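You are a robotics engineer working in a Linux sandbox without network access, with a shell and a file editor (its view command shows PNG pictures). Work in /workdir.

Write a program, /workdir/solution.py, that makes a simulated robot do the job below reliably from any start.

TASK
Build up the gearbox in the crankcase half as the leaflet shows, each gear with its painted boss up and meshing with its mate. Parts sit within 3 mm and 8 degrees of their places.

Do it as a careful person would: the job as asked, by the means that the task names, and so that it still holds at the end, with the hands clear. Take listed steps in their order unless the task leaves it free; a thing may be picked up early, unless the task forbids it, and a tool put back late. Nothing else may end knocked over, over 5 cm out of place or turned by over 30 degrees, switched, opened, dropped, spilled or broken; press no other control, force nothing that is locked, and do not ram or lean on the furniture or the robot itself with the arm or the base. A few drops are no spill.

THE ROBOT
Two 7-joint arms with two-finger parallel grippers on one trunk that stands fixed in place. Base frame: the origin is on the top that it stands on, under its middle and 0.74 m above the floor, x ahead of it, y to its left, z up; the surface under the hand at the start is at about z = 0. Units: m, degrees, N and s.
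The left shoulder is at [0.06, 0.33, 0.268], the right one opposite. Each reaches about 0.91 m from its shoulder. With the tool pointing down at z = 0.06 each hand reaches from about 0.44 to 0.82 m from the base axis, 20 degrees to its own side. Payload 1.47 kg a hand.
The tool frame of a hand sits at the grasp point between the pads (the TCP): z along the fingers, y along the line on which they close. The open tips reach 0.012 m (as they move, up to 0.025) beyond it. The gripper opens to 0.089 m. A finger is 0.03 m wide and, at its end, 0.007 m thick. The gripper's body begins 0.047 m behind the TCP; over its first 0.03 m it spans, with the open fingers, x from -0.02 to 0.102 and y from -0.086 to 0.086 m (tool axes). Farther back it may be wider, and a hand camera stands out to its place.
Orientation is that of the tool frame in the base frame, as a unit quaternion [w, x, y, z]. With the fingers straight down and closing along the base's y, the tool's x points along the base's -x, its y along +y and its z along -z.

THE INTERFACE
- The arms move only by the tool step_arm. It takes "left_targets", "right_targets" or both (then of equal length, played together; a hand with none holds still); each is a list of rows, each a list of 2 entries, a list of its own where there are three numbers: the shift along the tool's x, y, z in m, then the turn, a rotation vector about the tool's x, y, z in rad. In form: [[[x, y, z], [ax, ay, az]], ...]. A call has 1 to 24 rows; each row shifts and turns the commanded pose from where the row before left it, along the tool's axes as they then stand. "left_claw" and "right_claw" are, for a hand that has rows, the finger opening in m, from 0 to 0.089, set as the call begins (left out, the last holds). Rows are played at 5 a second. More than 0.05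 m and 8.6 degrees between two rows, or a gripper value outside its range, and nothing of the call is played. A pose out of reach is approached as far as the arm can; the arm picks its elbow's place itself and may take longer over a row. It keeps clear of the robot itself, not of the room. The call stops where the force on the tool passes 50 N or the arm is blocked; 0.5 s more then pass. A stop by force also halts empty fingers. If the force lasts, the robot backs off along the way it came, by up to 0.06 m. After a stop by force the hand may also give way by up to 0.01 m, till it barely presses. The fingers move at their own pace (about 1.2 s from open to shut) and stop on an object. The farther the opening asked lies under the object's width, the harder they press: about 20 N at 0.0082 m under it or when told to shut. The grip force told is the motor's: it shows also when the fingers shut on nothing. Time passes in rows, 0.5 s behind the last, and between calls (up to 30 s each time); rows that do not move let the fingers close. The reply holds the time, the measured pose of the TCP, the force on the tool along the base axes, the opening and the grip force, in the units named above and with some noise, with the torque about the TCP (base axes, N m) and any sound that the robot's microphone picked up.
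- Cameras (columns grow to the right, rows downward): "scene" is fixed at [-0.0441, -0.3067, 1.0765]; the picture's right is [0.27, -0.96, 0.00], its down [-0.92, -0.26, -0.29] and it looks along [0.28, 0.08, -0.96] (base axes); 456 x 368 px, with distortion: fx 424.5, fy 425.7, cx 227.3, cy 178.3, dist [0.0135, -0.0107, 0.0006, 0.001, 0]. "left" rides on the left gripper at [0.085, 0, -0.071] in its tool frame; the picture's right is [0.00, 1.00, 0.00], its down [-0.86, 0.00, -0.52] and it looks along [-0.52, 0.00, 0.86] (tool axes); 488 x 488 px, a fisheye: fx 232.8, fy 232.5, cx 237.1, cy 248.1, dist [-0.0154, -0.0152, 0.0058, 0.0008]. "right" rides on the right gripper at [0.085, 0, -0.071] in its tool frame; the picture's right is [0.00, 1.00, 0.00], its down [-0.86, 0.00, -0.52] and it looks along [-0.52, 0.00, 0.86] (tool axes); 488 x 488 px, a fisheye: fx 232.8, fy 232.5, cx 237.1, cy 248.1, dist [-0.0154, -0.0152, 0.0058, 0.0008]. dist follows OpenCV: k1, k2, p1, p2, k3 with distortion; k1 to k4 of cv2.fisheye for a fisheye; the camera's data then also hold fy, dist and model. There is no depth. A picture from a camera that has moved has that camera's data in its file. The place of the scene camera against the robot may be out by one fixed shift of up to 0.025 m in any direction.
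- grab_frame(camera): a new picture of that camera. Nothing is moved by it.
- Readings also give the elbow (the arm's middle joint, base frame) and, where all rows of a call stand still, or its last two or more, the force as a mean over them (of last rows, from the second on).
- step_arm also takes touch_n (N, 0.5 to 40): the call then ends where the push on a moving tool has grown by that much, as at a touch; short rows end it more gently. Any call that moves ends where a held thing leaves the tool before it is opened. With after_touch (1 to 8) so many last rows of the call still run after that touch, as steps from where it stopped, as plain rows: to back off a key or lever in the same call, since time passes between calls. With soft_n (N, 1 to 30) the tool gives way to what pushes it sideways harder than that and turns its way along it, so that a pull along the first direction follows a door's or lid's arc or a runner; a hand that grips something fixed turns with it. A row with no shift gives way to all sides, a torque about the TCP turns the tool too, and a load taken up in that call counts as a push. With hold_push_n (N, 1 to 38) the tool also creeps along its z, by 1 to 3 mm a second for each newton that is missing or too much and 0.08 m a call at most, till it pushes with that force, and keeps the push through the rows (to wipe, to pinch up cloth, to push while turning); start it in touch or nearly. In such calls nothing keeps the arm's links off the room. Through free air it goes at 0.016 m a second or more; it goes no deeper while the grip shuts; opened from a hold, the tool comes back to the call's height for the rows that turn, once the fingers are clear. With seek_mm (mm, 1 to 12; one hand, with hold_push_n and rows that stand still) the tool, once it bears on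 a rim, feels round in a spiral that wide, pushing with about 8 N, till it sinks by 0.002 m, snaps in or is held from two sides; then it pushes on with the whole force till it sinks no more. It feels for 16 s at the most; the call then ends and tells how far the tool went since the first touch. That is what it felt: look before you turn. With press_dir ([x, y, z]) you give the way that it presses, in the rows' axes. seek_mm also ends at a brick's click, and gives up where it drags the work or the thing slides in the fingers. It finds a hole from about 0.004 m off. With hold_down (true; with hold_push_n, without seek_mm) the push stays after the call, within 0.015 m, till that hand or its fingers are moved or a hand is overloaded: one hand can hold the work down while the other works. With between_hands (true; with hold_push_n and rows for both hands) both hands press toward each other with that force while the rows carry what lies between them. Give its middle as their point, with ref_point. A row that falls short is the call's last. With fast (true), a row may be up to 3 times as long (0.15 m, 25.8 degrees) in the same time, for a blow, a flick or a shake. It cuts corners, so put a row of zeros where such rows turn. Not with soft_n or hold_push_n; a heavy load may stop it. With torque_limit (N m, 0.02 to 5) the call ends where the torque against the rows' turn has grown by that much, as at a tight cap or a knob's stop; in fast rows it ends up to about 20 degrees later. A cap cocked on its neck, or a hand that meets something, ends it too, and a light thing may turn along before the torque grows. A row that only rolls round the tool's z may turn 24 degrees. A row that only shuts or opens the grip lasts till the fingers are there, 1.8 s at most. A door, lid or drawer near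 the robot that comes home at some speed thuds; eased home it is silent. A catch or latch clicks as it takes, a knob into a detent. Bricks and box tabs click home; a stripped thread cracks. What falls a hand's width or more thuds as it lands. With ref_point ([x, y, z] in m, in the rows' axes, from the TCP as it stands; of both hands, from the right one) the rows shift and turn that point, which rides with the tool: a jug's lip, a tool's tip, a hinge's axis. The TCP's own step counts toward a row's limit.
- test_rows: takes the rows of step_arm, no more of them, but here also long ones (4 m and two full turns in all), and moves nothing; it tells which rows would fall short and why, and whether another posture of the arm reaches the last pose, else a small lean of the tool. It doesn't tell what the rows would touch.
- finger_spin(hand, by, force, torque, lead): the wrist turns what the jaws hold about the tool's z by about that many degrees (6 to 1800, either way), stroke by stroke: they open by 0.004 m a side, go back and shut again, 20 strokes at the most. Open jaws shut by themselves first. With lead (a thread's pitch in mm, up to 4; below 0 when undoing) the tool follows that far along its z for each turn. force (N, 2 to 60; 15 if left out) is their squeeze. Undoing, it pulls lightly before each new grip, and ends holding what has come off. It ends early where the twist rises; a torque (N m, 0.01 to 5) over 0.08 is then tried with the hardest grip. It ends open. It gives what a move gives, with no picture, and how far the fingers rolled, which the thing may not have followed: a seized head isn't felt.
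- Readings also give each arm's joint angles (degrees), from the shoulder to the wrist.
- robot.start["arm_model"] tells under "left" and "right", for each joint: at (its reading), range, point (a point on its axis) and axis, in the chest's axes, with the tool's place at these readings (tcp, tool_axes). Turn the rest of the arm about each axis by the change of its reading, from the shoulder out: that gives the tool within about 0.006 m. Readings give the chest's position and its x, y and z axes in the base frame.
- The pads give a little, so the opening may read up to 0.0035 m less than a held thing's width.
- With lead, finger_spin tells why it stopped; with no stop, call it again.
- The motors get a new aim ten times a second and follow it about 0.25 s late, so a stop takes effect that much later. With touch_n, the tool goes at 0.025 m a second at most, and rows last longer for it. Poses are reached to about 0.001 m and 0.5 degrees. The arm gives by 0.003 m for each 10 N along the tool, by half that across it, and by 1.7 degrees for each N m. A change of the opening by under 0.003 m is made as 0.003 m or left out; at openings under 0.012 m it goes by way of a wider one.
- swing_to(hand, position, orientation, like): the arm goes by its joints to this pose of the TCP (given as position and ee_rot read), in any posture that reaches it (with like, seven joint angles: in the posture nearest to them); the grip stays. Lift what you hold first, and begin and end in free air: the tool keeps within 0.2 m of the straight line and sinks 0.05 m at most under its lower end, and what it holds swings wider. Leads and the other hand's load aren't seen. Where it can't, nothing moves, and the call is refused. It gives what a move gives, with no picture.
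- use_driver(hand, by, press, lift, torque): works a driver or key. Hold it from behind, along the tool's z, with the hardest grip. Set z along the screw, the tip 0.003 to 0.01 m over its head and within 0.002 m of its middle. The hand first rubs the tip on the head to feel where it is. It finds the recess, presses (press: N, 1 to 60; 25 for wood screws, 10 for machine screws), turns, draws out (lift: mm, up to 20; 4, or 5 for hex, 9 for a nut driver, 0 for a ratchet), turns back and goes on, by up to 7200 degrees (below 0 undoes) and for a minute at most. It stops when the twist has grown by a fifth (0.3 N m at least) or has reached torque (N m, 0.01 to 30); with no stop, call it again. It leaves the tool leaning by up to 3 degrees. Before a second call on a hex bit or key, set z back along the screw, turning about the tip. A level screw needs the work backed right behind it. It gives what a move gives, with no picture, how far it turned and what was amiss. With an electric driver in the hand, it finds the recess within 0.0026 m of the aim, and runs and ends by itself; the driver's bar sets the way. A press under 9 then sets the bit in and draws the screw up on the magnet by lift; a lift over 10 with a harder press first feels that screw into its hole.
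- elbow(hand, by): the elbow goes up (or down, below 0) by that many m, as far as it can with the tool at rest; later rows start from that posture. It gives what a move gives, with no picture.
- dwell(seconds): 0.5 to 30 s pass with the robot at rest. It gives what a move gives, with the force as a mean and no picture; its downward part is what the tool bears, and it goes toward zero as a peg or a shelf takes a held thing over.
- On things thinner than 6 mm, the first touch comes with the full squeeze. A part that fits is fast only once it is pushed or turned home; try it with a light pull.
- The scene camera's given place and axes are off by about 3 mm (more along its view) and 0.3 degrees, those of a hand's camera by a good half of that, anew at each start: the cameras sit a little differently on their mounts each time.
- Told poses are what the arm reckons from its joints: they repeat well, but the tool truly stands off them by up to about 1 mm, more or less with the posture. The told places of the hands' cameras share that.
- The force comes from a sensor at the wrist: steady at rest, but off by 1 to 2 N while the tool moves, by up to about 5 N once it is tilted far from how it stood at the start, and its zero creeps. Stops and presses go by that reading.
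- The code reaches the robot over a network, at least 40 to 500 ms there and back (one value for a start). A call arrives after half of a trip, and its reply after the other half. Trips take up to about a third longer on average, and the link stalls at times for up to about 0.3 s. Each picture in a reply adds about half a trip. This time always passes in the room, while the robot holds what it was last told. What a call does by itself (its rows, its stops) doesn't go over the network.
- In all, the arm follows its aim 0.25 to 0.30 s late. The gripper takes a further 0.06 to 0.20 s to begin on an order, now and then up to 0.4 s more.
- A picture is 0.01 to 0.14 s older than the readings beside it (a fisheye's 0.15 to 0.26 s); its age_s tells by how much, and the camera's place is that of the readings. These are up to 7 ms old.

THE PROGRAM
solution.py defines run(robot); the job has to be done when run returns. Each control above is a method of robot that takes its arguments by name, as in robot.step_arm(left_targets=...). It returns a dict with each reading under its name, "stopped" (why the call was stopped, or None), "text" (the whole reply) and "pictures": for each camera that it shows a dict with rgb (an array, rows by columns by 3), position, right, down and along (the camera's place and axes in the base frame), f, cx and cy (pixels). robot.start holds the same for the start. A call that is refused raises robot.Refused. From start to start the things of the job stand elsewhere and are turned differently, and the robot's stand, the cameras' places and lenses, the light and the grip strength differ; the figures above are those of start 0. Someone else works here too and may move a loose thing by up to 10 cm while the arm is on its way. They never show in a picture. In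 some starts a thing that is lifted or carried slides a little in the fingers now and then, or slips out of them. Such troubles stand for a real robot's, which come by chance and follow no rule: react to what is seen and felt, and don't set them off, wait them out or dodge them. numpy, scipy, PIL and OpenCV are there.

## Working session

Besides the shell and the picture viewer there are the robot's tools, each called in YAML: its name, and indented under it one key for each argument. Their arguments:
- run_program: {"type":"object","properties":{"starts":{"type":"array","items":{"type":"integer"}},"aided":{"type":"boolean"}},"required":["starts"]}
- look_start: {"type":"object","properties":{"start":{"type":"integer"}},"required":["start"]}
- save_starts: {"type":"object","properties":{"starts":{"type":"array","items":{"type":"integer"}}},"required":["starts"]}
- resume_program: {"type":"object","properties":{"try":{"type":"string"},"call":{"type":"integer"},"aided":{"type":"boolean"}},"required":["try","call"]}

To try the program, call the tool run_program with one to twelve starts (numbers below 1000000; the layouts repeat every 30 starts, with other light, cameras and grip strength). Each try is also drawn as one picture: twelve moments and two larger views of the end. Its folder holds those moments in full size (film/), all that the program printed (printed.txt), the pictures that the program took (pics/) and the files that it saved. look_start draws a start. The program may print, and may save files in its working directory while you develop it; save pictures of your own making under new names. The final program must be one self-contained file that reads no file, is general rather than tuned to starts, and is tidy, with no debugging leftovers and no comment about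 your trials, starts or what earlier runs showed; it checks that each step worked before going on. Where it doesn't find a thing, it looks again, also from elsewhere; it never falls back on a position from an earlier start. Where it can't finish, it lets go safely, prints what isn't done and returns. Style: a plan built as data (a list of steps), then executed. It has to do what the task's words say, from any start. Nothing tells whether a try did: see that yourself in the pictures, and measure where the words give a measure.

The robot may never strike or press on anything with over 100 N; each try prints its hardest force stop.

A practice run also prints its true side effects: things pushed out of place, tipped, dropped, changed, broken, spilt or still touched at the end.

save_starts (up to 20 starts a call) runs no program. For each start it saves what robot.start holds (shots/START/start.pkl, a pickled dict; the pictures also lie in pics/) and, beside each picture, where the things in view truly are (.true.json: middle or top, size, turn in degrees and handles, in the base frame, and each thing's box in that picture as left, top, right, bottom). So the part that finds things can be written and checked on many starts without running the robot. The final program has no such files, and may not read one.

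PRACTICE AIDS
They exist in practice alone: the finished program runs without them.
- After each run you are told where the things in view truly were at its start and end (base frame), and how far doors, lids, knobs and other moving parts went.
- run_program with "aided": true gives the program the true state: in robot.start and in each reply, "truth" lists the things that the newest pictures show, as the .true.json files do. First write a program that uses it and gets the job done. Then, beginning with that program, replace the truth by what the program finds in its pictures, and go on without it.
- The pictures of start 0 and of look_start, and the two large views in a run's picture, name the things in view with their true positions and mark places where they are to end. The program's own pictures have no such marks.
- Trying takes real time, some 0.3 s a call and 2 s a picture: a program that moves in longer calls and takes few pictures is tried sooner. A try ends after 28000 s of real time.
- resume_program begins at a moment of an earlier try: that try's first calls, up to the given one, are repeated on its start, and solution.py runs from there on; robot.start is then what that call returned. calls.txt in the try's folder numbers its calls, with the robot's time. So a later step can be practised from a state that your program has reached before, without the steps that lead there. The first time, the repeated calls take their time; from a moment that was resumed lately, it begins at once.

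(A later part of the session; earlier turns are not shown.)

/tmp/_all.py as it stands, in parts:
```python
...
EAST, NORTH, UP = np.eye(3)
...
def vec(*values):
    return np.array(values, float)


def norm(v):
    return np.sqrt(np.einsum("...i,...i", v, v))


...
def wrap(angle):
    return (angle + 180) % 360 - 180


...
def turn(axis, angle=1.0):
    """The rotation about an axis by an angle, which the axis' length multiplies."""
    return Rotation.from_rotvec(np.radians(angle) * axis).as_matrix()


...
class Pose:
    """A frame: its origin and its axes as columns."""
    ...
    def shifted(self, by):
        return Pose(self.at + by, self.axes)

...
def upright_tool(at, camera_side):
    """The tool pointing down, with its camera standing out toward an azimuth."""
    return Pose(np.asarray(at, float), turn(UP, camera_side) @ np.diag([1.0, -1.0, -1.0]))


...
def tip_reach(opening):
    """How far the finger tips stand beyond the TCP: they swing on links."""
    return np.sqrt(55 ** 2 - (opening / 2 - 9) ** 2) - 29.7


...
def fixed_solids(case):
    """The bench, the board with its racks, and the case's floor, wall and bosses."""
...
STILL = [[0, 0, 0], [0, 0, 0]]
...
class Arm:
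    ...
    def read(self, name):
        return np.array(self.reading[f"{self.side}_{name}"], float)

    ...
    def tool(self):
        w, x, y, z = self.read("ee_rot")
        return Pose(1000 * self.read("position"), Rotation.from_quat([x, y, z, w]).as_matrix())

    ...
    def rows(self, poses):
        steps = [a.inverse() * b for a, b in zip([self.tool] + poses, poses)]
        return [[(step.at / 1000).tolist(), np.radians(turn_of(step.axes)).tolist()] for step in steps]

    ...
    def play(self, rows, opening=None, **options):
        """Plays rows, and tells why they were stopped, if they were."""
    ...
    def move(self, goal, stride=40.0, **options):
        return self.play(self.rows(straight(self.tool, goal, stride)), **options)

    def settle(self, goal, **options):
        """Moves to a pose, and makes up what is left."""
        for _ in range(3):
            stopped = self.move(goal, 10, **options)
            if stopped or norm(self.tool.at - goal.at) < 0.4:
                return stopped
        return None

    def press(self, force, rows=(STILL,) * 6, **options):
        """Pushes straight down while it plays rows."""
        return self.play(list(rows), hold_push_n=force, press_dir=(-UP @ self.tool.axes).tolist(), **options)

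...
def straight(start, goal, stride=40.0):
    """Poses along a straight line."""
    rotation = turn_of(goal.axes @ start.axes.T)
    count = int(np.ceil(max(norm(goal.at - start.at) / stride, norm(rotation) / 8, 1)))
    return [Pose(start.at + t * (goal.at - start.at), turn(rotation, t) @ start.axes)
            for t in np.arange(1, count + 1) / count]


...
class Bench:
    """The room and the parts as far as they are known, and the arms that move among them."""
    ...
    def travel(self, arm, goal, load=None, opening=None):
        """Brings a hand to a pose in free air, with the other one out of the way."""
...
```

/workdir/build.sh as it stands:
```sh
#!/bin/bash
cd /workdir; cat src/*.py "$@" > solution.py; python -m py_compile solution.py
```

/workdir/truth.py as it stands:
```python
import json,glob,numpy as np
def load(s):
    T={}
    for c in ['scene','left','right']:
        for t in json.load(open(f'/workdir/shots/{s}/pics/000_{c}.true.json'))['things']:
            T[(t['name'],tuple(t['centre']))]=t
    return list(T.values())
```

View /workdir/start0/pics/000_scene.png

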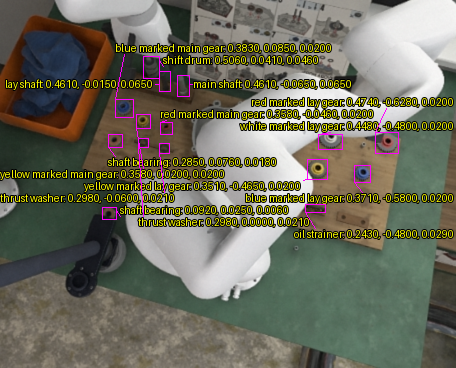

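```bash
cd /workdir; ls runs; ls runs/017_start24 runs/017_start24/film | head -40; cat runs/017_start24/printed.txt | head -150
```

```text
002_start1
004_start9
005_start3
006_start3
007_start3
008_start3
009_start3
010_start0
010_start13
010_start21
010_start4
011_start1
011_start10
011_start11
011_start12
011_start14
011_start2
011_start3
011_start5
011_start6
011_start7
011_start8
011_start9
012_start15
012_start16
012_start17
012_start18
012_start19
012_start20
012_start22
012_start23
012_start24
012_start25
012_start26
012_start27
013_start28
013_start29
014_start24
015_start24
016_start17
017_start13
017_start15
017_start2
017_start24
018_start17
019_start17
runs/017_start24:
calls.txt
events.pkl
film
film.png
log.pkl
pics
printed.txt
solution.py

runs/017_start24/film:
00_0s.png
01_39s.png
02_123s.png
03_182s.png
04_259s.png
05_407s.png
06_562s.png
07_868s.png
08_1013s.png
09_1183s.png
10_1465s.png
11_1699s.png
  [49] locate bearing 0.73; bearing 0.71; main shaft 0.72; lay shaft 0.66; white lay gear 0.87; red main gear 0.77; red lay gear 0.79; yellow main gear 0.82; yellow lay gear 0.88; blue main gear 0.78; blue lay gear 0.73; thrust washer 0.81; thrust washer 0.76; shift drum 0.76; kick start spindle 0.65; dowel 0.64; dowel 0.57; oil strainer 0.79
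==   [51 t114] carry bearing seat left cost 3.7 grip 7,0,False at [236. 455.  17.] tilt 0 twist -0>-59
  [57 t124] inspect [-0.01  0.22  0.  ] tilt 0.0 score 0.86 true d[ 0.02 -1.   -0.5 ] tilt 0 foot 12
    ! 63 stopped in row 1 (left hand): the held thing left the tool; the commanded pose is now the measured one
  [63 t131] closed gap 25.7 force 0.2
main shaft's bearing: the fingers did not close on it
  [77] locate bearing 0.80 [240. 452.  17.] t0
==   [78 t153] carry bearing seat left cost 3.7 grip 7,0,False at [240. 452.  17.] tilt 0 twist 1>-59
  [85 t168] inspect [ 0.25 -0.3   0.  ] tilt 0.0 score 0.86 true d[-0.12 -1.33 -0.5 ] tilt 0 foot 12
  [91 t175] closed gap 34.7 force 23.9
  [95 t182] held [ 0.16  0.   26.4 ] > [0.   0.43 1.2 ] tilt 0.1 agr 0.36 sc 0.57 true d[-0.62  0.53 -1.1 ] tilt 1 foot 77
  [95 t182] case [-1.25  0.54  0.  ] 0.76
  [99 t187] down left 4.0 [ 0.1 -0.3 -0.7] [-0.46  0.41]
    ! 100 stopped in row 6 (left hand): it sank and bears again, or is held from two sides; the commanded pose is now the measured one
  [100 t192] seek left 1.8 [1.  0.  0.4] [-1.39  2.02]
  [101 t194] push left -2.4 [-1.8  1.5 15.2] [-1.12  1.07]
  [106 t198] confirm [ 0.23 -0.1  -0.57] tilt 1.4 sc 0.69 true d[-0.63 -0.02 -0.5 ] tilt 0 foot 50
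    test: right hand would fall short: row 9, 11 (row 9: the arm is stretched; short by 0.035 m and 3.0 degrees; another posture of the arm reaches the last pose)
==   [109 t205] carry kick start spindle ASIDE [239.02  69.62  12.  ] left cost 0.1 grip 62,0,False at [321. 395.  56.] tilt 0 twist -1>-2
  [112 t212] review main shaft 0.53/0.72
  [115 t217] inspect [ 0.13 -0.2  -0.  ] tilt 0.0 score 0.72 true d[-0.1  -0.87  0.  ] tilt 0 foot 12
  [122 t225] closed gap 14.0 force 25.0
  [126 t232] held [ 0.21 -0.   43.  ] > [-0.39  0.13  0.32] tilt 0.4 agr 0.36 sc 0.69 true d[-0.    0.18 -0.02] tilt 0 foot 32
    test: right hand would fall short: row 9, 11 (row 9: the arm is stretched; short by 0.036 m and 3.0 degrees; another posture of the arm reaches the last pose)
    test: right hand would fall short: row 9, 11 (row 9: the arm is stretched; short by 0.036 m and 3.0 degrees; another posture of the arm reaches the last pose)
    test: right hand would fall short: row 9, 11 (row 9: the arm is stretched; short by 0.036 m and 3.0 degrees; another posture of the arm reaches the last pose)
==   [135 t243] carry bearing ASIDE [239.14 159.62  12.  ] left cost 5.0 grip 8.5,15,False at [220. 352.  17.] tilt 0 twist -1>11
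  [141 t255] inspect [-0.19  0.16  0.  ] tilt 0.0 score 0.81 true d[-0.17 -0.73 -0.5 ] tilt 0 foot 12
  [146 t261] closed gap 34.7 force 24.3
  [150 t267] held [ 7.27  0.   22.17] > [-0.29  0.62  0.12] tilt 0.3 agr 0.56 sc 0.79 true d[-1.15  0.35  0.15] tilt 0 foot 32
==   [158 t281] carry bearing seat right cost 3.3 grip 7,0,False at [239. 160.  18.] tilt 0 twist -40>35
  [165 t296] inspect [ 1.46 -0.07  0.  ] tilt 0.0 score 0.85 true d[ 0.6  -0.45 -0.5 ] tilt 0 foot 12
  [171 t302] closed gap 34.7 force 25.2
  [175 t308] held [-0.78  0.   26.2 ] > [-0.03  0.42 -0.13] tilt 0.1 agr 0.59 sc 0.65 true d[ 0.62 -0.83 -0.27] tilt 0 foot 75
  [175 t308] case [0.27 0.01 0.  ] 0.57
  [180 t313] down left 4.7 [-0.1 -0.3 -0.2] [ 0.7  -0.25]
    ! 181 stopped in row 6 (right hand): it sank and bears again, or is held from two sides; the commanded pose is now the measured one
  [181 t320] seek left 0.1 [0.6 0.5 1.1] [ 0.19 -0.18]
  [182 t322] push left -0.6 [-3.8 -3.5 13.9] [0.25 0.57]
  [187 t327] confirm [-0.29  0.3   0.99] tilt 0.5 sc 0.76 true d[ 0.83 -0.55 -0.5 ] tilt 0 foot 50
==   [190 t336] carry main shaft seat left cost 0.0 grip 72,0,False at [461. 334.  63.] tilt 0 twist -1>1
  [196 t346] inspect [ 0.24  0.17 -0.  ] tilt 0.0 score 0.71 true d[-0.05 -0.75 -1.75] tilt 0 foot 13
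  [203 t354] closed gap 14.8 force 22.7
  [207 t360] held [ 0.73  0.   45.15] > [ 0.14  0.17 -0.11] tilt 0.2 agr 0.39 sc 0.45 true d[ 0.03 -0.75 -1.84] tilt 1 foot 81
  [207 t360] case [-0.88  0.06  0.  ] 0.72
  [211 t366] down left -1.6 [-0.5  0.1 -1. ] [-0.54  0.01]
  [212 t367] push left -1.6 [-1.6  2.8  6.9] [-0.09 -0.3 ]
  [217 t372] confirm [-0.53  0.26 -0.77] tilt 0.9 sc 0.58 true d[-0.25 -0.5  -0.05] tilt 0 foot 38
==   [218 t372] carry lay shaft seat left cost 0.0 grip 72,0,False at [461. 384.  63.] tilt 0 twist 1>-14
  [224 t382] inspect [ 0.18  0.02 -0.  ] tilt 0.0 score 0.79 true d[-0.36 -0.66 -1.75] tilt 0 foot 13
  [231 t390] closed gap 14.8 force 25.5
  [235 t397] held [-0.58 -0.   46.25] > [-0.12  0.3   0.11] tilt 0.7 agr 0.51 sc 0.59 true d[-0.41  0.66 -1.15] tilt 0 foot 82
  [235 t397] case [-0.84  0.03  0.  ] 0.62
  [240 t403] down left -1.9 [ 0.1  0.5 -0.6] [-0.78 -0.03]
  [241 t405] push left -1.8 [-1.9  0.7  6.4] [ 0.11 -0.59]
  [246 t410] confirm [-0.55  0.7  -2.01] tilt 0.8 sc 0.65 true d[-0.23 -0.53 -0.05] tilt 0 foot 38
==   [247 t410] carry white lay gear seat left cost 0.4 grip 11,0,False at [448. -81.  20.] tilt 0 twist 5>-34
  [253 t420] inspect [-0.26  0.04  0.  ] tilt 0.0 score 0.86 true d[-0.15 -0.52  0.1 ] tilt 0 foot 12
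  [260 t427] closed gap 24.2 force 23.1
  [264 t434] held [-0.17 -0.   27.4 ] > [-0.41  0.44 -0.01] tilt 1.4 agr 0.62 sc 0.80 true d[-0.07 -0.33  0.12] tilt 0 foot 161
  [264 t434] tip [ 0.43 -1.23  0.19] 0.66
  [264 t434] case [-0.94  0.31  0.  ] 0.54
  [269 t442] down left 0.2 [ 0.4  0.6 -2.5] [-1.39 -0.27]
  [270 t444] push left 0.1 [-1.   1.2  2. ] [-1.29 -0.47]
  [275 t449] confirm [-0.23 -0.61 -3.06] tilt 0.6 sc 0.66 true d[-0.33  0.75  0.1 ] tilt 0 foot 63
==   [276 t449] carry red main gear seat left cost 0.0 grip 11,0,False at [383. 334.  20.] tilt 0 twist 29>-19
  [282 t458] inspect [-0.44  0.04 -0.  ] tilt 0.0 score 0.84 true d[-0.27 -0.59  0.1 ] tilt 0 foot 12
  [287 t464] closed gap 24.2 force 27.4
  [291 t470] held [ 0.01  0.   28.3 ] > [-0.17  0.39  0.82] tilt 1.3 agr 0.41 sc 0.51 true d[-1.15 -0.05 -1.12] tilt 0 foot 162
  [291 t470] tip [ 0.87 -0.58  0.2 ] 0.32
  [291 t470] case [-0.71  0.09  0.  ] 0.65
  [295 t477] down left -1.0 [ 0.4  0.  -0.8] [-0.78  0.49]
  [296 t479] push left -1.0 [-0.9 -0.6  1.7] [-0.49  0.55]
  [301 t483] confirm [-0.16  0.53 -0.39] tilt 2.8 sc 0.78 true d[-1.08 -0.47  0.1 ] tilt 0 foot 79
==   [303 t488] carry red lay gear seat right cost 0.0 grip 11,0,False at [ 425. -203.   20.] tilt 0 twist 5>25
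  [309 t498] inspect [-0.06 -0.08  0.  ] tilt 0.0 score 0.87 true d[ 0.08 -0.8   0.1 ] tilt 0 foot 12
  [314 t504] closed gap 23.8 force 23.5
    ! 315 stopped in row 6 (right hand): the held thing left the tool; the commanded pose is now the measured one
red lay gear: it slipped out of the fingers
  [327] locate red lay gear 0.86 [ 425. -204.   20.] t0
==   [328 t526] carry red lay gear seat right cost 0.0 grip 11,0,False at [ 425. -204.   20.] tilt 0 twist 1>25
  [335 t540] inspect [ 0.46 -0.44  0.  ] tilt 0.0 score 0.90 true d[ 0.43 -1.31  0.1 ] tilt 0 foot 12
  [341 t547] closed gap 24.2 force 23.7
  [345 t553] held [ 0.08 -0.   27.4 ] > [ 0.04  0.23 -0.36] tilt 0.2 agr 0.59 sc 0.79 true d[ 0.86 -0.2   1.06] tilt 0 foot 160
  [345 t553] tip [0.27 1.06 0.2 ] 0.71
  [345 t553] case [ 0.01 -0.22  0.  ] 0.63
  [349 t560] down left 0.6 [ 0.4  1.1 -1. ] [-0.06 -0.85]
  [350 t562] push left 0.5 [-0.4  2.3  2.6] [ 0.14 -0.55]
  [355 t567] confirm [-0.3   0.1   0.55] tilt 0.2 sc 0.65 true d[0.56 0.22 0.1 ] tilt 0 foot 79
==   [358 t576] carry yellow main gear seat left cost 0.0 grip 11,0,False at [383. 409.  20.] tilt 0 twist -1>-19
  [364 t585] inspect [-0.06  0.12  0.  ] tilt 0.0 score 0.91 true d[-0.12 -0.8   0.1 ] tilt 0 foot 12
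  [371 t592] closed gap 24.2 force 27.6
  [375 t598] held [ 1.05 -0.   27.5 ] > [0.12 0.33 0.45] tilt 1.0 agr 0.45 sc 0.65 true d[-0.37  0.22 -0.54] tilt 1 foot 161
  [375 t598] tip [ 0.71 -0.82  0.2 ] 0.32
  [375 t598] case [-0.86  0.01  0.  ] 0.61
  [378 t604] down left -0.3 [-0.5 -0.1  0. ] [-0.29 -0.24]
  [379 t605] push left -0.3 [-0.2  1.2  4.1] [-0.29 -0.51]
  [384 t610] confirm [ 0.14 -0.21 -1.01] tilt 1.7 sc 0.77 true d[-0.24  0.46  0.1 ] tilt 0 foot 95
==   [385 t610] carry yellow lay gear seat left cost 0.0 grip 11,0,False at [358. -81.  20.] tilt 0 twist 4>-44
  [391 t620] inspect [-1.33 -0.5   0.  ] tilt 0.0 score 0.87 true d[-1.2  -1.14  0.1 ] tilt 0 foot 12
  [398 t627] closed gap 24.2 force 23.3
  [402 t633] held [-0.13  0.   28.2 ] > [-0.21  0.38  0.45] tilt 0.8 agr 0.58 sc 0.62 true d[-0.65 -0.21 -0.55] tilt 0 foot 160
  [402 t633] tip [ 0.3  -1.29  0.2 ] 0.33
  [402 t633] case [-0.87  0.1   0.  ] 0.47
  [405 t638] down left 6.3 [-0.4 -0.2 -2.2] [-0.7 -0.7]
  [406 t641] twist left -0.4 [-0.7  0.8  2. ] [-0.78  0.12]
  [407 t643] push left -0.4 [-0.5  0.8  2.5] [-0.82  0.18]
  [412 t648] confirm [ 0.36  0.08 -0.13] tilt 1.9 sc 0.72 true d[-0.27  0.54  0.1 ] tilt 0 foot 95
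==   [413 t648] carry blue main gear seat left cost 0.0 grip 11,0,False at [331. 484.  20.] tilt 0 twist 5>-19
  [419 t658] inspect [ 0.36 -0.22 -0.  ] tilt 0.0 score 1.02 true d[-0.05 -0.76  0.1 ] tilt 0 foot 12
  [424 t664] closed gap 24.2 force 22.0
    ! 425 stopped in row 4 (left hand): the held thing left the tool; the commanded pose is now the measured one
blue main gear: it slipped out of the fingers
  [437] locate blue main gear 0.90 [331. 484.  20.] t0
==   [438 t684] carry blue main gear seat left cost 0.0 grip 11,0,False at [331. 484.  20.] tilt 0 twist 8>-19
  [445 t699] inspect [-0.03 -0.02 -0.  ] tilt 0.0 score 1.02 true d[-0.83 -0.48  0.1 ] tilt 0 foot 12
  [452 t707] closed gap 24.2 force 22.8
  [456 t714] held [ 0.56  0.   28.3 ] > [-0.35  0.42  0.68] tilt 0.5 agr 0.54 sc 0.57 true d[-0.95  1.03 -1.18] tilt 1 foot 160
  [456 t714] tip [ 0.64 -0.87  0.2 ] 0.47
  [456 t714] case [-0.83  0.07  0.  ] 0.58
  [460 t719] down left -0.9 [-0.2  0.3 -0.6] [-0.26 -0.05]
  [461 t721] push left -0.8 [0.5 0.9 1.7] [-0.39 -0.48]
  [466 t725] confirm [-0.31  0.13 -1.42] tilt 0.5 sc 0.82 true d[-0.2   0.51  0.1 ] tilt 0 foot 111
==   [468 t730] carry blue lay gear seat right cost 0.1 grip 11,0,False at [ 333. -153.   20.] tilt 0 twist 1>35
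  [474 t740] inspect [ 0.21 -0.05 -0.  ] tilt 0.0 score 0.82 true d[ 0.42 -0.9   0.1 ] tilt 0 foot 12
  [480 t747] closed gap 23.8 force 27.7
  [484 t753] held [-0.14 -0.   28.1 ] > [ 0.17  0.14 -0.09] tilt 0.2 agr 0.57 sc 0.70 true d[1.16 0.37 0.89] tilt 0 foot 160
  [484 t753] tip [0.17 0.99 0.2 ] 0.54
  [484 t753] case [-0.07  0.02  0.  ] 0.65
  [489 t759] down left 7.9 [ 0.8 -0.4 -0.8] [-0.19  0.27]
  [490 t762] twist left 0.4 [ 0.7 -0.2  2.6] [0.05 0.21]
  [491 t764] push left 0.2 [0.6 0.1 2.9] [0.17 0.51]
  [496 t768] confirm [-0.07 -0.03 -0.68] tilt 1.0 sc 0.74 true d[ 0.47 -0.54  0.1 ] tilt 0 foot 111
==   [499 t776] carry thrust washer seat left cost 1.1 grip -3.5,0,False at [298. 400.  21.] tilt 0 twist 57>-49
  [505 t785] inspect [ 0.16 -0.5  -0.  ] tilt 0.0 score 0.87 true d[ 0.13 -0.96  0.  ] tilt 0 foot 20
  [512 t793] closed gap 26.9 force 23.4
  [517 t801] held [-0.09 -0.   20.2 ] > [0.34 0.33 0.67] tilt 0.8 agr 0.50 sc 0.68 true d[-0.38  0.23 -1.07] tilt 0 foot 161
  [517 t801] tip [ 0.28 -1.24  0.2 ] 0.6
  [517 t801] case [-0.99 -0.08  0.  ] 0.53
  [522 t806] down left 12.8 [ 0.6  0.  -0.7] [-0.8  -1.58]
  [523 t823] seek left 7.3 [-0.4  1.1  4.4] [ 0.41 -2.25]
  [524 t825] push left 7.1 [0.3 1.3 1.9] [-0.46 -1.99]
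  [528 t830] held [ 0.25  0.33 20.87] > [0.12 0.11 0.17] tilt 0.4 agr 0.20 sc 0.42 true d[-0.12  0.81 -1.73] tilt 28 foot 154
  [528 t830] tip [ 0.24 -1.41  0.2 ] 0.66
  [528 t830] case [-0.92 -0.11  0.  ] 0.53
  [533 t835] down left 8.5 [ 0.1  0.  -0.3] [-0.65 -1.9 ]
  [534 t837] push left 8.4 [0.7 0.6 1.7] [-0.83 -2.06]
  [538 t841] held [ 0.37  0.43 21.04] > [-0.02  0.08 -0.04] tilt 0.4 agr 0.16 sc 0.40 true d[-0.57  0.22 -2.38] tilt 29 foot 154
  [538 t841] tip [ 0.14 -1.6   0.2 ] 0.55
  [538 t841] case [-1.01  0.05  0.  ] 0.51
```

```bash
cd /workdir; cat x_phys3.py; cat runs/019_start17/printed.txt | tail -50; cat cam.py | grep -n "def " 
```

```text
np.set_printoptions(precision=1,suppress=True,linewidth=200)
def run(robot):
    b=Bench(robot);L,R=b.arms;L,R=R,L;L,R=R,L;b.case=Pose(vec(369,47,0));b.room=fixed_solids(b.case)
    def st(a,tag):
        r=a.reading;print(f" {tag}: tcp{a.tool.at} F{a.read('contact_force')} gap {a.gap:.1f} gf {a.read('finger_force')} J{a.read('joint angles').round()} {(r['stopped'] or '')[:70]}",[l[:200] for l in r['text'].split('\n') if 'reach' in l])
    def truth(a,name,near):
        t=robot.grab_frame(camera=a.side)['truth'];t=min([x for x in t if name in x['name']],key=lambda t:norm(1000*vec(*t['centre'])-near));print('   truth',t['centre'],t['tilt'],t['foot_top_z']);return 1000*vec(*t['centre'])
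    def tl(at,z,x):return Pose(at,np.stack([x,np.cross(z,x),z],1))
    # washer
    b.travel(L,upright_tool(vec(298,300,120),90),opening=36);w=truth(L,'washer',vec(298,300,21))
    L.settle(upright_tool(vec(w[0],w[1],20-6+25),90));L.play([STILL]*3,17.8);st(L,'rail grip');L.move(L.tool.shifted(30*UP),10);truth(L,'washer',w)
    L.move(L.tool.shifted(100*UP));L.move(upright_tool(vec(262,350,170),30));L.move(upright_tool(vec(262,350,70),30));L.move(upright_tool(vec(262,350,30),30),2,touch_n=2);st(L,'tips on board');L.play([STILL]*3,36);L.move(L.tool.shifted(30*UP))

    for k,(push,under,lean) in enumerate([(10,9,0),(20,9,0),(32,9,0),(20,2,0),(20,9,25),(20,9,45),(10,1,0)]):
        w=truth(L,'washer',vec(262,350,13));ax=upright_tool(w,0).axes@turn(NORTH,lean);corner=ax@vec(-15 if (ax@EAST)[2]>0 else 15,0,24.8) if lean else ax@vec(0,0,24.8)
        g=Pose(vec(w[0],w[1],12)-corner,ax)
        L.move(g.shifted(30*UP),opening=33);L.settle(g.shifted(5*UP));L.move(g.shifted(-3*UP),1.5,touch_n=2);L.press(push,[STILL]*8);st(L,f'== press {push} {under} {lean} {g.at}')
        L.press(push,[STILL]*8,opening=26.8-under);st(L,'closed');L.move(L.tool.shifted(35*UP),5);st(L,'lifted');truth(L,'washer',w);L.play([STILL]*10);st(L,'later')
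        L.move(g.shifted(-3*UP),2,touch_n=2);L.play([STILL]*3,36);L.move(L.tool.shifted(30*UP))
   truth [0.298, 0.3, 0.021] 0 [0.02, 0.022]
 rail grip: tcp[297.6 300.5  38.9] F[ 0.   0.  -0.1] gap 26.9 gf 18.7 J[-14. -22.  30. 174.  23.  28.  82.]  []
   truth [0.297, 0.3, 0.051] 0 [0.05, 0.052]
 tips on board: tcp[263.2 350.3  37.5] F[0.1 0.  0.7] gap 26.9 gf 19.2 J[ 10. -32. -27. 181. -28.  31.  41.] stopped in row 18 (left hand): the force on the tool changed by as muc []
   truth [0.262, 0.35, 0.013] 0 [0.012, 0.014]
 == press 10 9 0 [262.  350.   36.8]: tcp[262.8 350.5  36.7] F[-4.  -0.2 10.6] gap 33.1 gf 1.3 J[ 15. -34. -35. 181. -35.  33.  15.]  []
 closed: tcp[264.7 350.   39.5] F[0.3 0.  0.8] gap 17.5 gf 0.0 J[ 15. -34. -34. 180. -35.  33.  15.] stopped in row 1 (left hand): the held thing left the tool; the comman []
 lifted: tcp[263.7 349.9  74.7] F[0.2 0.1 0. ] gap 17.5 gf 0.2 J[ 15. -48. -31. 179. -31.  48.  14.]  []
   truth [0.262, 0.35, 0.013] 0 [0.012, 0.014]
 later: tcp[263.6 349.9  74.5] F[0.1 0.  0. ] gap 17.5 gf 0.1 J[ 15. -47. -31. 179. -31.  48.  14.]  []
   truth [0.262, 0.35, 0.013] 0 [0.012, 0.014]
 == press 20 9 0 [262.  350.   36.8]: tcp[264.3 350.8  35.6] F[-4.8  1.4 19.1] gap 35.5 gf 4.2 J[ 14. -32. -34. 180. -34.  32.  14.]  []
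 closed: tcp[266.4 351.5  39.1] F[-2.7  0.3 24.5] gap 14.9 gf 1.2 J[ 14. -33. -34. 180. -33.  33.  14.]  []
 lifted: tcp[261.2 350.1  40.2] F[ 0.2 -0.2 -0.1] gap 17.3 gf 0.2 J[ 14. -35. -33. 181. -33.  34.  14.] stopped in row 3 (left hand): the held thing left the tool; the comman []
   truth [0.261, 0.351, 0.013] 0 [0.012, 0.014]
 later: tcp[261.2 350.1  40.1] F[0.3 0.1 0.1] gap 17.3 gf 0.0 J[ 14. -35. -33. 181. -33.  34.  14.]  []
   truth [0.261, 0.351, 0.013] 0 [0.012, 0.014]
 == press 32 9 0 [261.  351.   36.8]: tcp[263.3 351.5  37. ] F[0.4 0.1 0.3] gap 34.1 gf 0.1 J[ 15. -33. -35. 180. -35.  33.  16.] stopped in row 5 (left hand): the force on the tool passed its limit a []
 closed: tcp[266.2 352.5  38.9] F[-8.5  0.1 36.8] gap 16.3 gf 3.0 J[ 15. -33. -36. 180. -35.  33.  15.]  []
 lifted: tcp[265.  351.3  39.4] F[-0.3 -0.1  1.7] gap 17.5 gf 0.1 J[ 15. -34. -35. 180. -34.  34.  15.] stopped in row 3 (left hand): the held thing left the tool; the comman []
   truth [0.261, 0.352, 0.013] 0 [0.012, 0.014]
 later: tcp[265.2 351.4  39.4] F[0.1 0.  0.8] gap 17.5 gf 0.1 J[ 15. -34. -35. 180. -34.  34.  15.]  []
   truth [0.261, 0.353, 0.013] 0 [0.012, 0.014]
 == press 20 2 0 [261.  353.   36.8]: tcp[264.6 354.9  37.3] F[-5.1 -0.3 26.5] gap 30.7 gf 8.6 J[ 13. -33. -35. 181. -35.  32.  14.]  []
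 closed: tcp[265.  355.   38.1] F[-2.7 -0.9 22.4] gap 25.2 gf 6.8 J[ 13. -34. -35. 181. -35.  32.  14.]  []
 lifted: tcp[260.3 353.3  39.6] F[0.4 0.1 0. ] gap 25.2 gf 0.2 J[ 13. -36. -34. 181. -35.  34.  14.] stopped in row 2 (left hand): the held thing left the tool; the comman []
   truth [0.26, 0.356, 0.013] 0 [0.012, 0.014]
 later: tcp[260.4 353.4  39.6] F[0.4 0.  0.2] gap 25.2 gf 0.1 J[ 13. -36. -34. 181. -35.  34.  14.]  []
   truth [0.26, 0.356, 0.013] 0 [0.012, 0.014]
 == press 20 9 25 [263.1 356.   40.8]: tcp[266.  355.2  61.2] F[0.3 0.1 0.3] gap 33.1 gf 0.0 J[  37. -114.  -86.  181.  -91.  107.   36.]  ['left hand out of reach, approached as far as the arm can: row 2 (row 2: joint 4 at its end (1 is at the shoulder); short by 0.0 m and 0.0 degrees)']
 closed: tcp[267.7 355.5  55.7] F[ 0.2 -0.1  0. ] gap 17.3 gf 0.1 J[  36. -112.  -88.  181.  -93.  105.   36.]  ['left hand out of reach, approached as far as the arm can: row 2 (row 2: joint 4 at its end (1 is at the shoulder); short by 0.0 m and 0.0 degrees)']
 lifted: tcp[266.9 354.7  90.7] F[0.3 0.2 0. ] gap 17.3 gf 0.0 J[  40. -102.  -69.  179.  -75.   95.   39.]  []
   truth [0.26, 0.356, 0.013] 0 [0.012, 0.014]
 later: tcp[266.8 354.7  90.5] F[0.2 0.2 0. ] gap 17.3 gf 0.1 J[  40. -102.  -69.  179.  -75.   95.   39.]  []
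   truth [0.26, 0.356, 0.013] 0 [0.012, 0.014]
 == press 20 9 45 [253.1 356.   40.1]: tcp[277.3 358.2 105.3] F[0.1 0.1 0.2] gap 33.1 gf 0.1 J[  38. -115.  -70.  181.  -79.  102.   36.]  ['left hand out of reach, approached as far as the arm can: row 1 (row 1: joint 2, 4 at its end (1 is at the shoulder); short by 0.0 m and 0.0 degrees)']
 closed: tcp[278.1 358.1 102.4] F[0.1 0.  0.2] gap 18.5 gf 0.1 J[  38. -115.  -72.  181.  -80.  103.   36.]  ['left hand out of reach, approached as far as the arm can: row 2 (row 2: joint 2, 4 at its end (1 is at the shoulder); short by 0.0 m and 0.0 degrees)']
 lifted: tcp[276.9 358.1 136.7] F[ 0.2  0.  -0.1] gap 18.5 gf 0.0 J[  40. -105.  -55.  178.  -65.   94.   37.]  []
   truth [0.26, 0.356, 0.013] 0 [0.012, 0.014]
 later: tcp[276.9 358.1 136.7] F[0.2 0.  0. ] gap 18.5 gf 0.0 J[  40. -105.  -55.  178.  -65.   94.   37.]  []
   truth [0.26, 0.356, 0.013] 0 [0.012, 0.014]
 == press 10 1 0 [260.  356.   36.8]: tcp[260.5 356.2  36.8] F[-2.5  1.2 10.1] gap 33.6 gf 1.2 J[ 46. -84. -83. 175. -82.  84.  42.]  []
 closed: tcp[260.6 355.9  38.5] F[1.3 0.2 7. ] gap 26.4 gf 0.1 J[ 46. -84. -82. 175. -82.  84.  41.]  []
 lifted: tcp[259.8 355.7  71.3] F[0.2 0.1 0. ] gap 25.9 gf 0.1 J[ 46. -87. -72. 174. -71.  88.  41.]  []
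   truth [0.26, 0.356, 0.013] 0 [0.012, 0.014]
 later: tcp[259.9 355.9  71.2] F[ 0.3  0.1 -0.1] gap 25.9 gf 0.0 J[ 46. -87. -72. 174. -71.  88.  41.]  []
4:    def __init__(s,p):
11:    def project(s,P):
23:    def ray(s,uv):
37:    def at_z(s,uv,z):
39:    def plane(s,o,ex,ey,w,h,interp=cv2.INTER_CUBIC):
44:def tri(obs):
49:def start(s):
52:def loadpic(path):
54:def snaps(run):
60:def sheet(ims,out,cols,labels=None):
69:def topview(c,x0,x1,y0,y1,z,px):
72:def grid(im,x0,x1,y0,y1,px,step=0.02):
```

```bash
cd /workdir; cat > x_phys4.py <<'E'

np.set_printoptions(precision=1,suppress=True,linewidth=200)
def run(robot):
    b=Bench(robot);L,R=b.arms;b.case=Pose(vec(369,47,0));b.room=fixed_solids(b.case)
    def st(a,tag):
        r=a.reading;print(f" {tag}: tcp{a.tool.at} Fz{a.read('contact_force')[2]} gap {a.gap:.1f} gf {a.read('finger_force')} {(r['stopped'] or '')[30:60]}",'REACH' if 'out of reach' in r['text'] else '')
    def truth(a,name,near,say=True):
        t=robot.grab_frame(camera=a.side)['truth'];t=min([x for x in t if name in x['name']],key=lambda t:norm(1000*vec(*t['centre'])-near))
        if say:print('   truth',t['centre'],t['tilt'],t['yaw'])
        truth.t=t;return 1000*vec(*t['centre'])
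    b.travel(L,upright_tool(vec(298,300,120),90),opening=36);w=truth(L,'washer',vec(298,300,21))
    L.settle(upright_tool(vec(w[0],w[1],20-6+25),90));L.play([STILL]*3,17.8);L.move(L.tool.shifted(130*UP))
    b.travel(L,upright_tool(vec(222,0,170),-90));L.move(upright_tool(vec(222,0,70),-90));L.move(upright_tool(vec(222,0,30),-90),2,touch_n=2);L.play([STILL]*3,36);L.move(L.tool.shifted(130*UP))
    w=vec(222,0,13);b.travel(R,upright_tool(vec(222,0,150),90));A=R
    for k,(push,under,lean) in enumerate([(2,9,15),(2,9,30),(2,9,45),(2,2,30),(8,9,30),(2,0.4,0),(2,0.9,0),(2,0.9,30)]):
        w=truth(A,'washer',w,False);ax=upright_tool(w,90).axes@turn(NORTH,lean);corner=ax@vec(-15 if (ax@EAST)[2]>0 else 15,0,24.8) if lean else ax@vec(0,0,24.8)
        g=Pose(vec(w[0],w[1],12)-corner,ax)
        A.move(g.shifted(40*UP),opening=33);A.move(g.shifted(5*UP),10);A.move(g.shifted(-3*UP),1.5,touch_n=push);st(A,f'== {push} {under} {lean} {g.at}')
        A.play([STILL]*4,26.8-under);st(A,'closed');A.move(A.tool.shifted(35*UP),5);A.play([STILL]*10);st(A,'lifted');truth(A,'washer',w)
        A.move(g.shifted(-3*UP),2,touch_n=2);A.play([STILL]*3,36);A.move(A.tool.shifted(60*UP))
    # drag to the edge
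    w=truth(A,'washer',w);g=upright_tool(vec(w[0],w[1],14+tip_reach(0)),90)
    A.move(g.shifted(30*UP),opening=0);A.move(g.shifted(5*UP),10);A.move(g.shifted(-3*UP),1.5,touch_n=2);st(A,'on top');t0=A.tool
    A.press(3,A.rows(straight(A.tool,A.tool.shifted(vec(191-w[0],0,0)),5)));st(A,'dragged');A.move(A.tool.shifted(60*UP),10);w=truth(A,'washer',w)
    g=upright_tool(vec(188.5-16,w[1],8+tip_reach(27)),0);A.move(g.shifted(100*UP),opening=36);A.move(g.shifted(20*UP),10);A.move(g,2,touch_n=3);st(A,f'beside {g.at}')
    A.play([STILL]*4,18);st(A,'closed');A.move(A.tool.shifted(35*UP),5);A.play([STILL]*10);st(A,'lifted');truth(A,'washer',w);A.move(g,2,touch_n=2);A.play([STILL]*3,36);A.move(A.tool.shifted(130*UP))
    # strainer
    b.travel(A,upright_tool(vec(243,-180,150),0),opening=53);s=truth(A,'strainer',vec(243,-180,29));A.move(upright_tool(vec(s[0],s[1],90),0));A.move(upright_tool(vec(s[0],s[1],12+25+tip_reach(44)),0),5,touch_n=4)
    A.play([STILL]*3,35);st(A,'strainer');A.move(A.tool.shifted(100*UP));g=Pose(vec(235,-100,85),upright_tool(s,0).axes@turn(NORTH,-40));A.move(g.shifted(50*UP));A.move(g.shifted(-50*UP),3,touch_n=2);A.play([STILL]*4,53);A.move(A.tool.shifted(100*UP));s=truth(A,'strainer',s);print(truth.t)
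    for side,width in (0,44),(90,34):
        g=upright_tool(vec(s[0],s[1],12+tip_reach(width)),side+wrap(2*(truth.t['yaw']-YAW0))/2);A.move(g.shifted(100*UP),opening=width+12);A.move(g.shifted(15*UP));A.move(g.shifted(-3*UP),1.5,touch_n=2);st(A,'flat')
        A.play([STILL]*4,width-9);st(A,'closed');A.move(A.tool.shifted(35*UP),5);A.play([STILL]*10);st(A,'lifted');truth(A,'strainer',s);A.move(g.shifted(-3*UP),2,touch_n=2);A.play([STILL]*3,width+12);A.move(A.tool.shifted(100*UP));s=truth(A,'strainer',s)
E
python - <<'E'
import truth,json,glob
for f in glob.glob('/workdir/shots/17/pics/*scene.true.json'):
    d=json.load(open(f));T=d['things'] if isinstance(d,dict) else d
    for t in T:print(t['name'],t['centre'],t.get('yaw'),t.get('tilt'))
E
```

```text
shaft bearing [0.2, -0.046, 0.018] -167.0 0
shaft bearing [0.229, 0.399, 0.018] -1.0 0
main shaft [0.461, 0.235, 0.065] -90.0 0
lay shaft [0.462, 0.285, 0.065] -90.0 0
white marked lay gear [0.448, -0.18, 0.02] -90.0 0
red marked main gear [0.512, 0.308, 0.014] -61.0 25
red marked lay gear [0.438, -0.308, 0.02] -122.0 0
yellow marked main gear [0.368, 0.308, 0.02] 98.0 0
yellow marked lay gear [0.362, -0.148, 0.02] -23.0 0
blue marked main gear [0.517, 0.399, 0.015] 129.0 17
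blue marked lay gear [0.332, -0.297, 0.02] -107.0 0
thrust washer [0.298, 0.24, 0.021] -90.0 0
thrust washer [0.298, 0.3, 0.021] -90.0 0
shift drum [0.39, 0.404, 0.058] 64.0 0
kick start spindle [0.329, 0.221, 0.056] 52.0 0
oil strainer [0.243, -0.18, 0.029] -90.0 0
```

```bash
cd /workdir; sed -i 's/side+wrap(2\*(truth.t\[.yaw.\]-YAW0))\/2/side/; s/vec(222,0,/vec(222,25,/g' x_phys4.py; grep -c YAW0 x_phys4.py; ./build.sh x_phys4.py
```

```text
0
```

run_program:
  starts: [17]
  aided: true

```text
start 17: the program ran to its end; ended at 309 s after 157 calls; force stops 0; side effects: none; picture: runs/020_start17/film.png
truly, at the start (base frame, m): shaft bearing middle [0.2, -0.046, 0.018], turned -167.0 degrees; shaft bearing middle [0.229, 0.399, 0.018], turned -1.0 degrees; main shaft middle [0.461, 0.235, 0.065], turned -90.0 degrees; lay shaft middle [0.462, 0.285, 0.065], turned -90.0 degrees; white marked lay gear middle [0.448, -0.18, 0.02], turned -90.0 degrees; red marked main gear middle [0.512, 0.308, 0.014], turned -61.0 degrees; red marked lay gear middle [0.438, -0.308, 0.02], turned -122.0 degrees; yellow marked main gear middle [0.368, 0.308, 0.02], turned 98.0 degrees; yellow marked lay gear middle [0.362, -0.148, 0.02], turned -23.0 degrees; blue marked main gear middle [0.517, 0.399, 0.015], turned 129.0 degrees; blue marked lay gear middle [0.332, -0.297, 0.02], turned -107.0 degrees; thrust washer middle [0.298, 0.24, 0.021], turned -90.0 degrees; thrust washer middle [0.298, 0.3, 0.021], turned -90.0 degrees; shift drum middle [0.39, 0.404, 0.058], turned 64.0 degrees; kick start spindle middle [0.329, 0.221, 0.056], turned 52.0 degrees; oil strainer middle [0.243, -0.18, 0.029], turned -90.0 degrees
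truly, at the end (base frame, m): shaft bearing middle [0.2, -0.046, 0.018], turned -167.0 degrees; shaft bearing middle [0.229, 0.399, 0.018], turned -1.0 degrees; main shaft middle [0.461, 0.235, 0.065], turned -90.0 degrees; lay shaft middle [0.462, 0.285, 0.065], turned -90.0 degrees; white marked lay gear middle [0.448, -0.18, 0.02], turned -90.0 degrees; red marked main gear middle [0.512, 0.308, 0.014], turned -61.0 degrees; red marked lay gear middle [0.438, -0.308, 0.02], turned -122.0 degrees; yellow marked main gear middle [0.368, 0.308, 0.02], turned 98.0 degrees; yellow marked lay gear middle [0.362, -0.148, 0.02], turned -23.0 degrees; blue marked main gear middle [0.517, 0.399, 0.015], turned 129.0 degrees; blue marked lay gear middle [0.332, -0.297, 0.02], turned -107.0 degrees; thrust washer middle [0.298, 0.24, 0.021], turned -90.0 degrees; thrust washer middle [0.213, 0.024, 0.013], turned 84.0 degrees; shift drum middle [0.39, 0.404, 0.058], turned 64.0 degrees; kick start spindle middle [0.329, 0.221, 0.056], turned 52.0 degrees; oil strainer middle [0.214, -0.095, 0.027], turned -90.0 degrees
 force on the tool changed 
 closed: tcp[231.6  23.4  41.1] Fz0.2 gap 26.9 gf 16.5  
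 lifted: tcp[231.   23.2  75.8] Fz-0.4 gap 26.9 gf 15.7  
   truth [0.231, 0.023, 0.048] 0 85.0
 == 8 9 30 [232.   23.6  41. ]: tcp[232.   23.3  40.5] Fz5.2 gap 32.4 gf 0.8  
 closed: tcp[232.3  24.2  41. ] Fz6.1 gap 26.9 gf 18.2  
 lifted: tcp[231.7  24.6  73.1] Fz-0.4 gap 26.9 gf 18.6  
   truth [0.232, 0.024, 0.045] 0 85.0
 == 2 0.4 0 [232.   24.   36.8]: tcp[231.5  23.9  36.5] Fz-0.4 gap 32.4 gf 0.1  the force on the tool changed 
 closed: tcp[231.6  24.   37. ] Fz1.5 gap 26.9 gf 0.0  
 lifted: tcp[231.3  24.   72.1] Fz-0.2 gap 26.9 gf 0.7  
   truth [0.232, 0.023, 0.048] 0 85.0
 == 2 0.9 0 [232.   23.   36.8]: tcp[232.5  23.4  36.7] Fz-0.1 gap 32.9 gf 0.0  the force on the tool changed 
 closed: tcp[232.6  23.6  37.2] Fz1.7 gap 26.9 gf 1.4  
 lifted: tcp[232.2  22.7  71.3] Fz-0.4 gap 25.7 gf 0.0  
   truth [0.232, 0.022, 0.013] 0 83.0
 == 2 0.9 30 [232.   22.6  41. ]: tcp[231.7  22.8  40.6] Fz0.6 gap 32.9 gf 0.1  the force on the tool changed 
 closed: tcp[231.5  22.8  40.9] Fz1.3 gap 26.9 gf 2.2  
 lifted: tcp[231.5  22.5  75.6] Fz-0.6 gap 26.9 gf 2.4  
   truth [0.232, 0.022, 0.048] 0 83.0
   truth [0.232, 0.022, 0.013] 0 83.0
 on top: tcp[232.   22.6  38.4] Fz-0.2 gap 0.0 gf 17.3  the force on the tool changed 
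 dragged: tcp[190.1  21.7  36.7] Fz-0.1 gap 0.0 gf 18.2  
   truth [0.213, 0.024, 0.013] 0 84.0
 beside [172.5  24.   33.1]: tcp[171.9  25.   33.6] Fz-0.2 gap 36.0 gf 0.1  
 closed: tcp[171.8  25.   33.7] Fz-0.2 gap 18.0 gf 0.1  
 lifted: tcp[171.9  24.6  68.4] Fz-0.4 gap 18.0 gf 0.0  
   truth [0.213, 0.024, 0.013] 0 84.0
   truth [0.243, -0.18, 0.029] 0 -90.0
 strainer: tcp[ 243.8 -180.1   60.7] Fz-0.3 gap 43.9 gf 18.9  
   truth [0.213, -0.098, 0.027] 90 -100.0
{'name': 'oil strainer', 'centre': [0.213, -0.098, 0.027], 'size': [0.044, 0.005, 0.034], 'yaw': -100.0, 'tilt': 90, 'foot_top_z': [0.012, 0.043]}
 flat: tcp[212.6 -98.   43. ] Fz0.0 gap 55.9 gf 0.0  the force on the tool changed 
 closed: tcp[212.6 -97.8  43.2] Fz0.6 gap 35.3 gf 0.6  
 lifted: tcp[212.9 -97.8  77.8] Fz-0.5 gap 35.3 gf 0.1  
   truth [0.214, -0.095, 0.027] 90 -94.0
   truth [0.214, -0.094, 0.027] 90 -94.0
 flat: tcp[214.1 -93.5  35.4] Fz0.5 gap 46.1 gf 0.1 : the force on the tool change 
 closed: tcp[213.8 -93.5  36.6] Fz2.4 gap 34.1 gf 22.7  
 lifted: tcp[213.8 -94.2  70.4] Fz-0.2 gap 34.1 gf 22.6  
   truth [0.214, -0.095, 0.061] 92 -90.0
   truth [0.214, -0.095, 0.027] 90 -90.0
```

```bash
cd /workdir; head -16 runs/020_start17/printed.txt
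```

```text
   truth [0.298, 0.3, 0.021] 0 -90.0
 == 2 9 15 [222.   33.1  39.8]: tcp[221.9  33.3  39.8] Fz0.4 gap 32.9 gf 0.0  the force on the tool changed 
 closed: tcp[222.3  33.3  41.9] Fz0.9 gap 17.5 gf 0.1  the held thing left the tool; 
 lifted: tcp[222.   33.2  76.9] Fz-0.2 gap 17.5 gf 0.1  
   truth [0.225, 0.025, 0.013] 0 89.0
 == 2 9 30 [226.   26.6  41. ]: tcp[226.3  26.7  40.7] Fz0.1 gap 32.9 gf 0.1  the force on the tool changed 
 closed: tcp[226.1  25.7  41.4] Fz-0.1 gap 26.9 gf 22.7  
 lifted: tcp[225.7  26.6  76.1] Fz-0.6 gap 16.8 gf 0.6  
   truth [0.231, 0.024, 0.013] 0 86.0
 == 2 9 45 [231.   17.1  40.1]: tcp[231.   17.   39.8] Fz0.2 gap 33.6 gf 0.1  the force on the tool changed 
 closed: tcp[231.1  17.2  40.1] Fz1.0 gap 26.9 gf 19.3  
 lifted: tcp[230.7  16.4  75. ] Fz-0.8 gap 26.9 gf 19.4  
   truth [0.231, 0.023, 0.048] 0 86.0
 == 2 2 30 [231.   23.6  41. ]: tcp[231.7  23.4  40.8] Fz0.0 gap 32.9 gf 0.0  the force on the tool changed 
 closed: tcp[231.6  23.4  41.1] Fz0.2 gap 26.9 gf 16.5  
 lifted: tcp[231.   23.2  75.8] Fz-0.4 gap 26.9 gf 15.7  
```

```bash
cd /workdir; ls runs/020_start17/pics | tail -14; python - <<'E'
import glob,cv2,numpy as np
f=sorted(glob.glob('/workdir/runs/020_start17/pics/*right.png'))[-6:]
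ims=[cv2.resize(cv2.imread(x)[120:400,100:380],None,fx=1.7,fy=1.7,interpolation=cv2.INTER_CUBIC) for x in f]
cv2.imwrite('/workdir/v/a.png',np.vstack([np.hstack(ims[:3]),np.hstack(ims[3:])]))
E
```

```text
151_right.json
151_right.png
156_right.json
156_right.png
167_right.json
167_right.png
174_right.json
174_right.png
179_right.json
179_right.png
187_right.json
187_right.png
191_right.json
191_right.png
```

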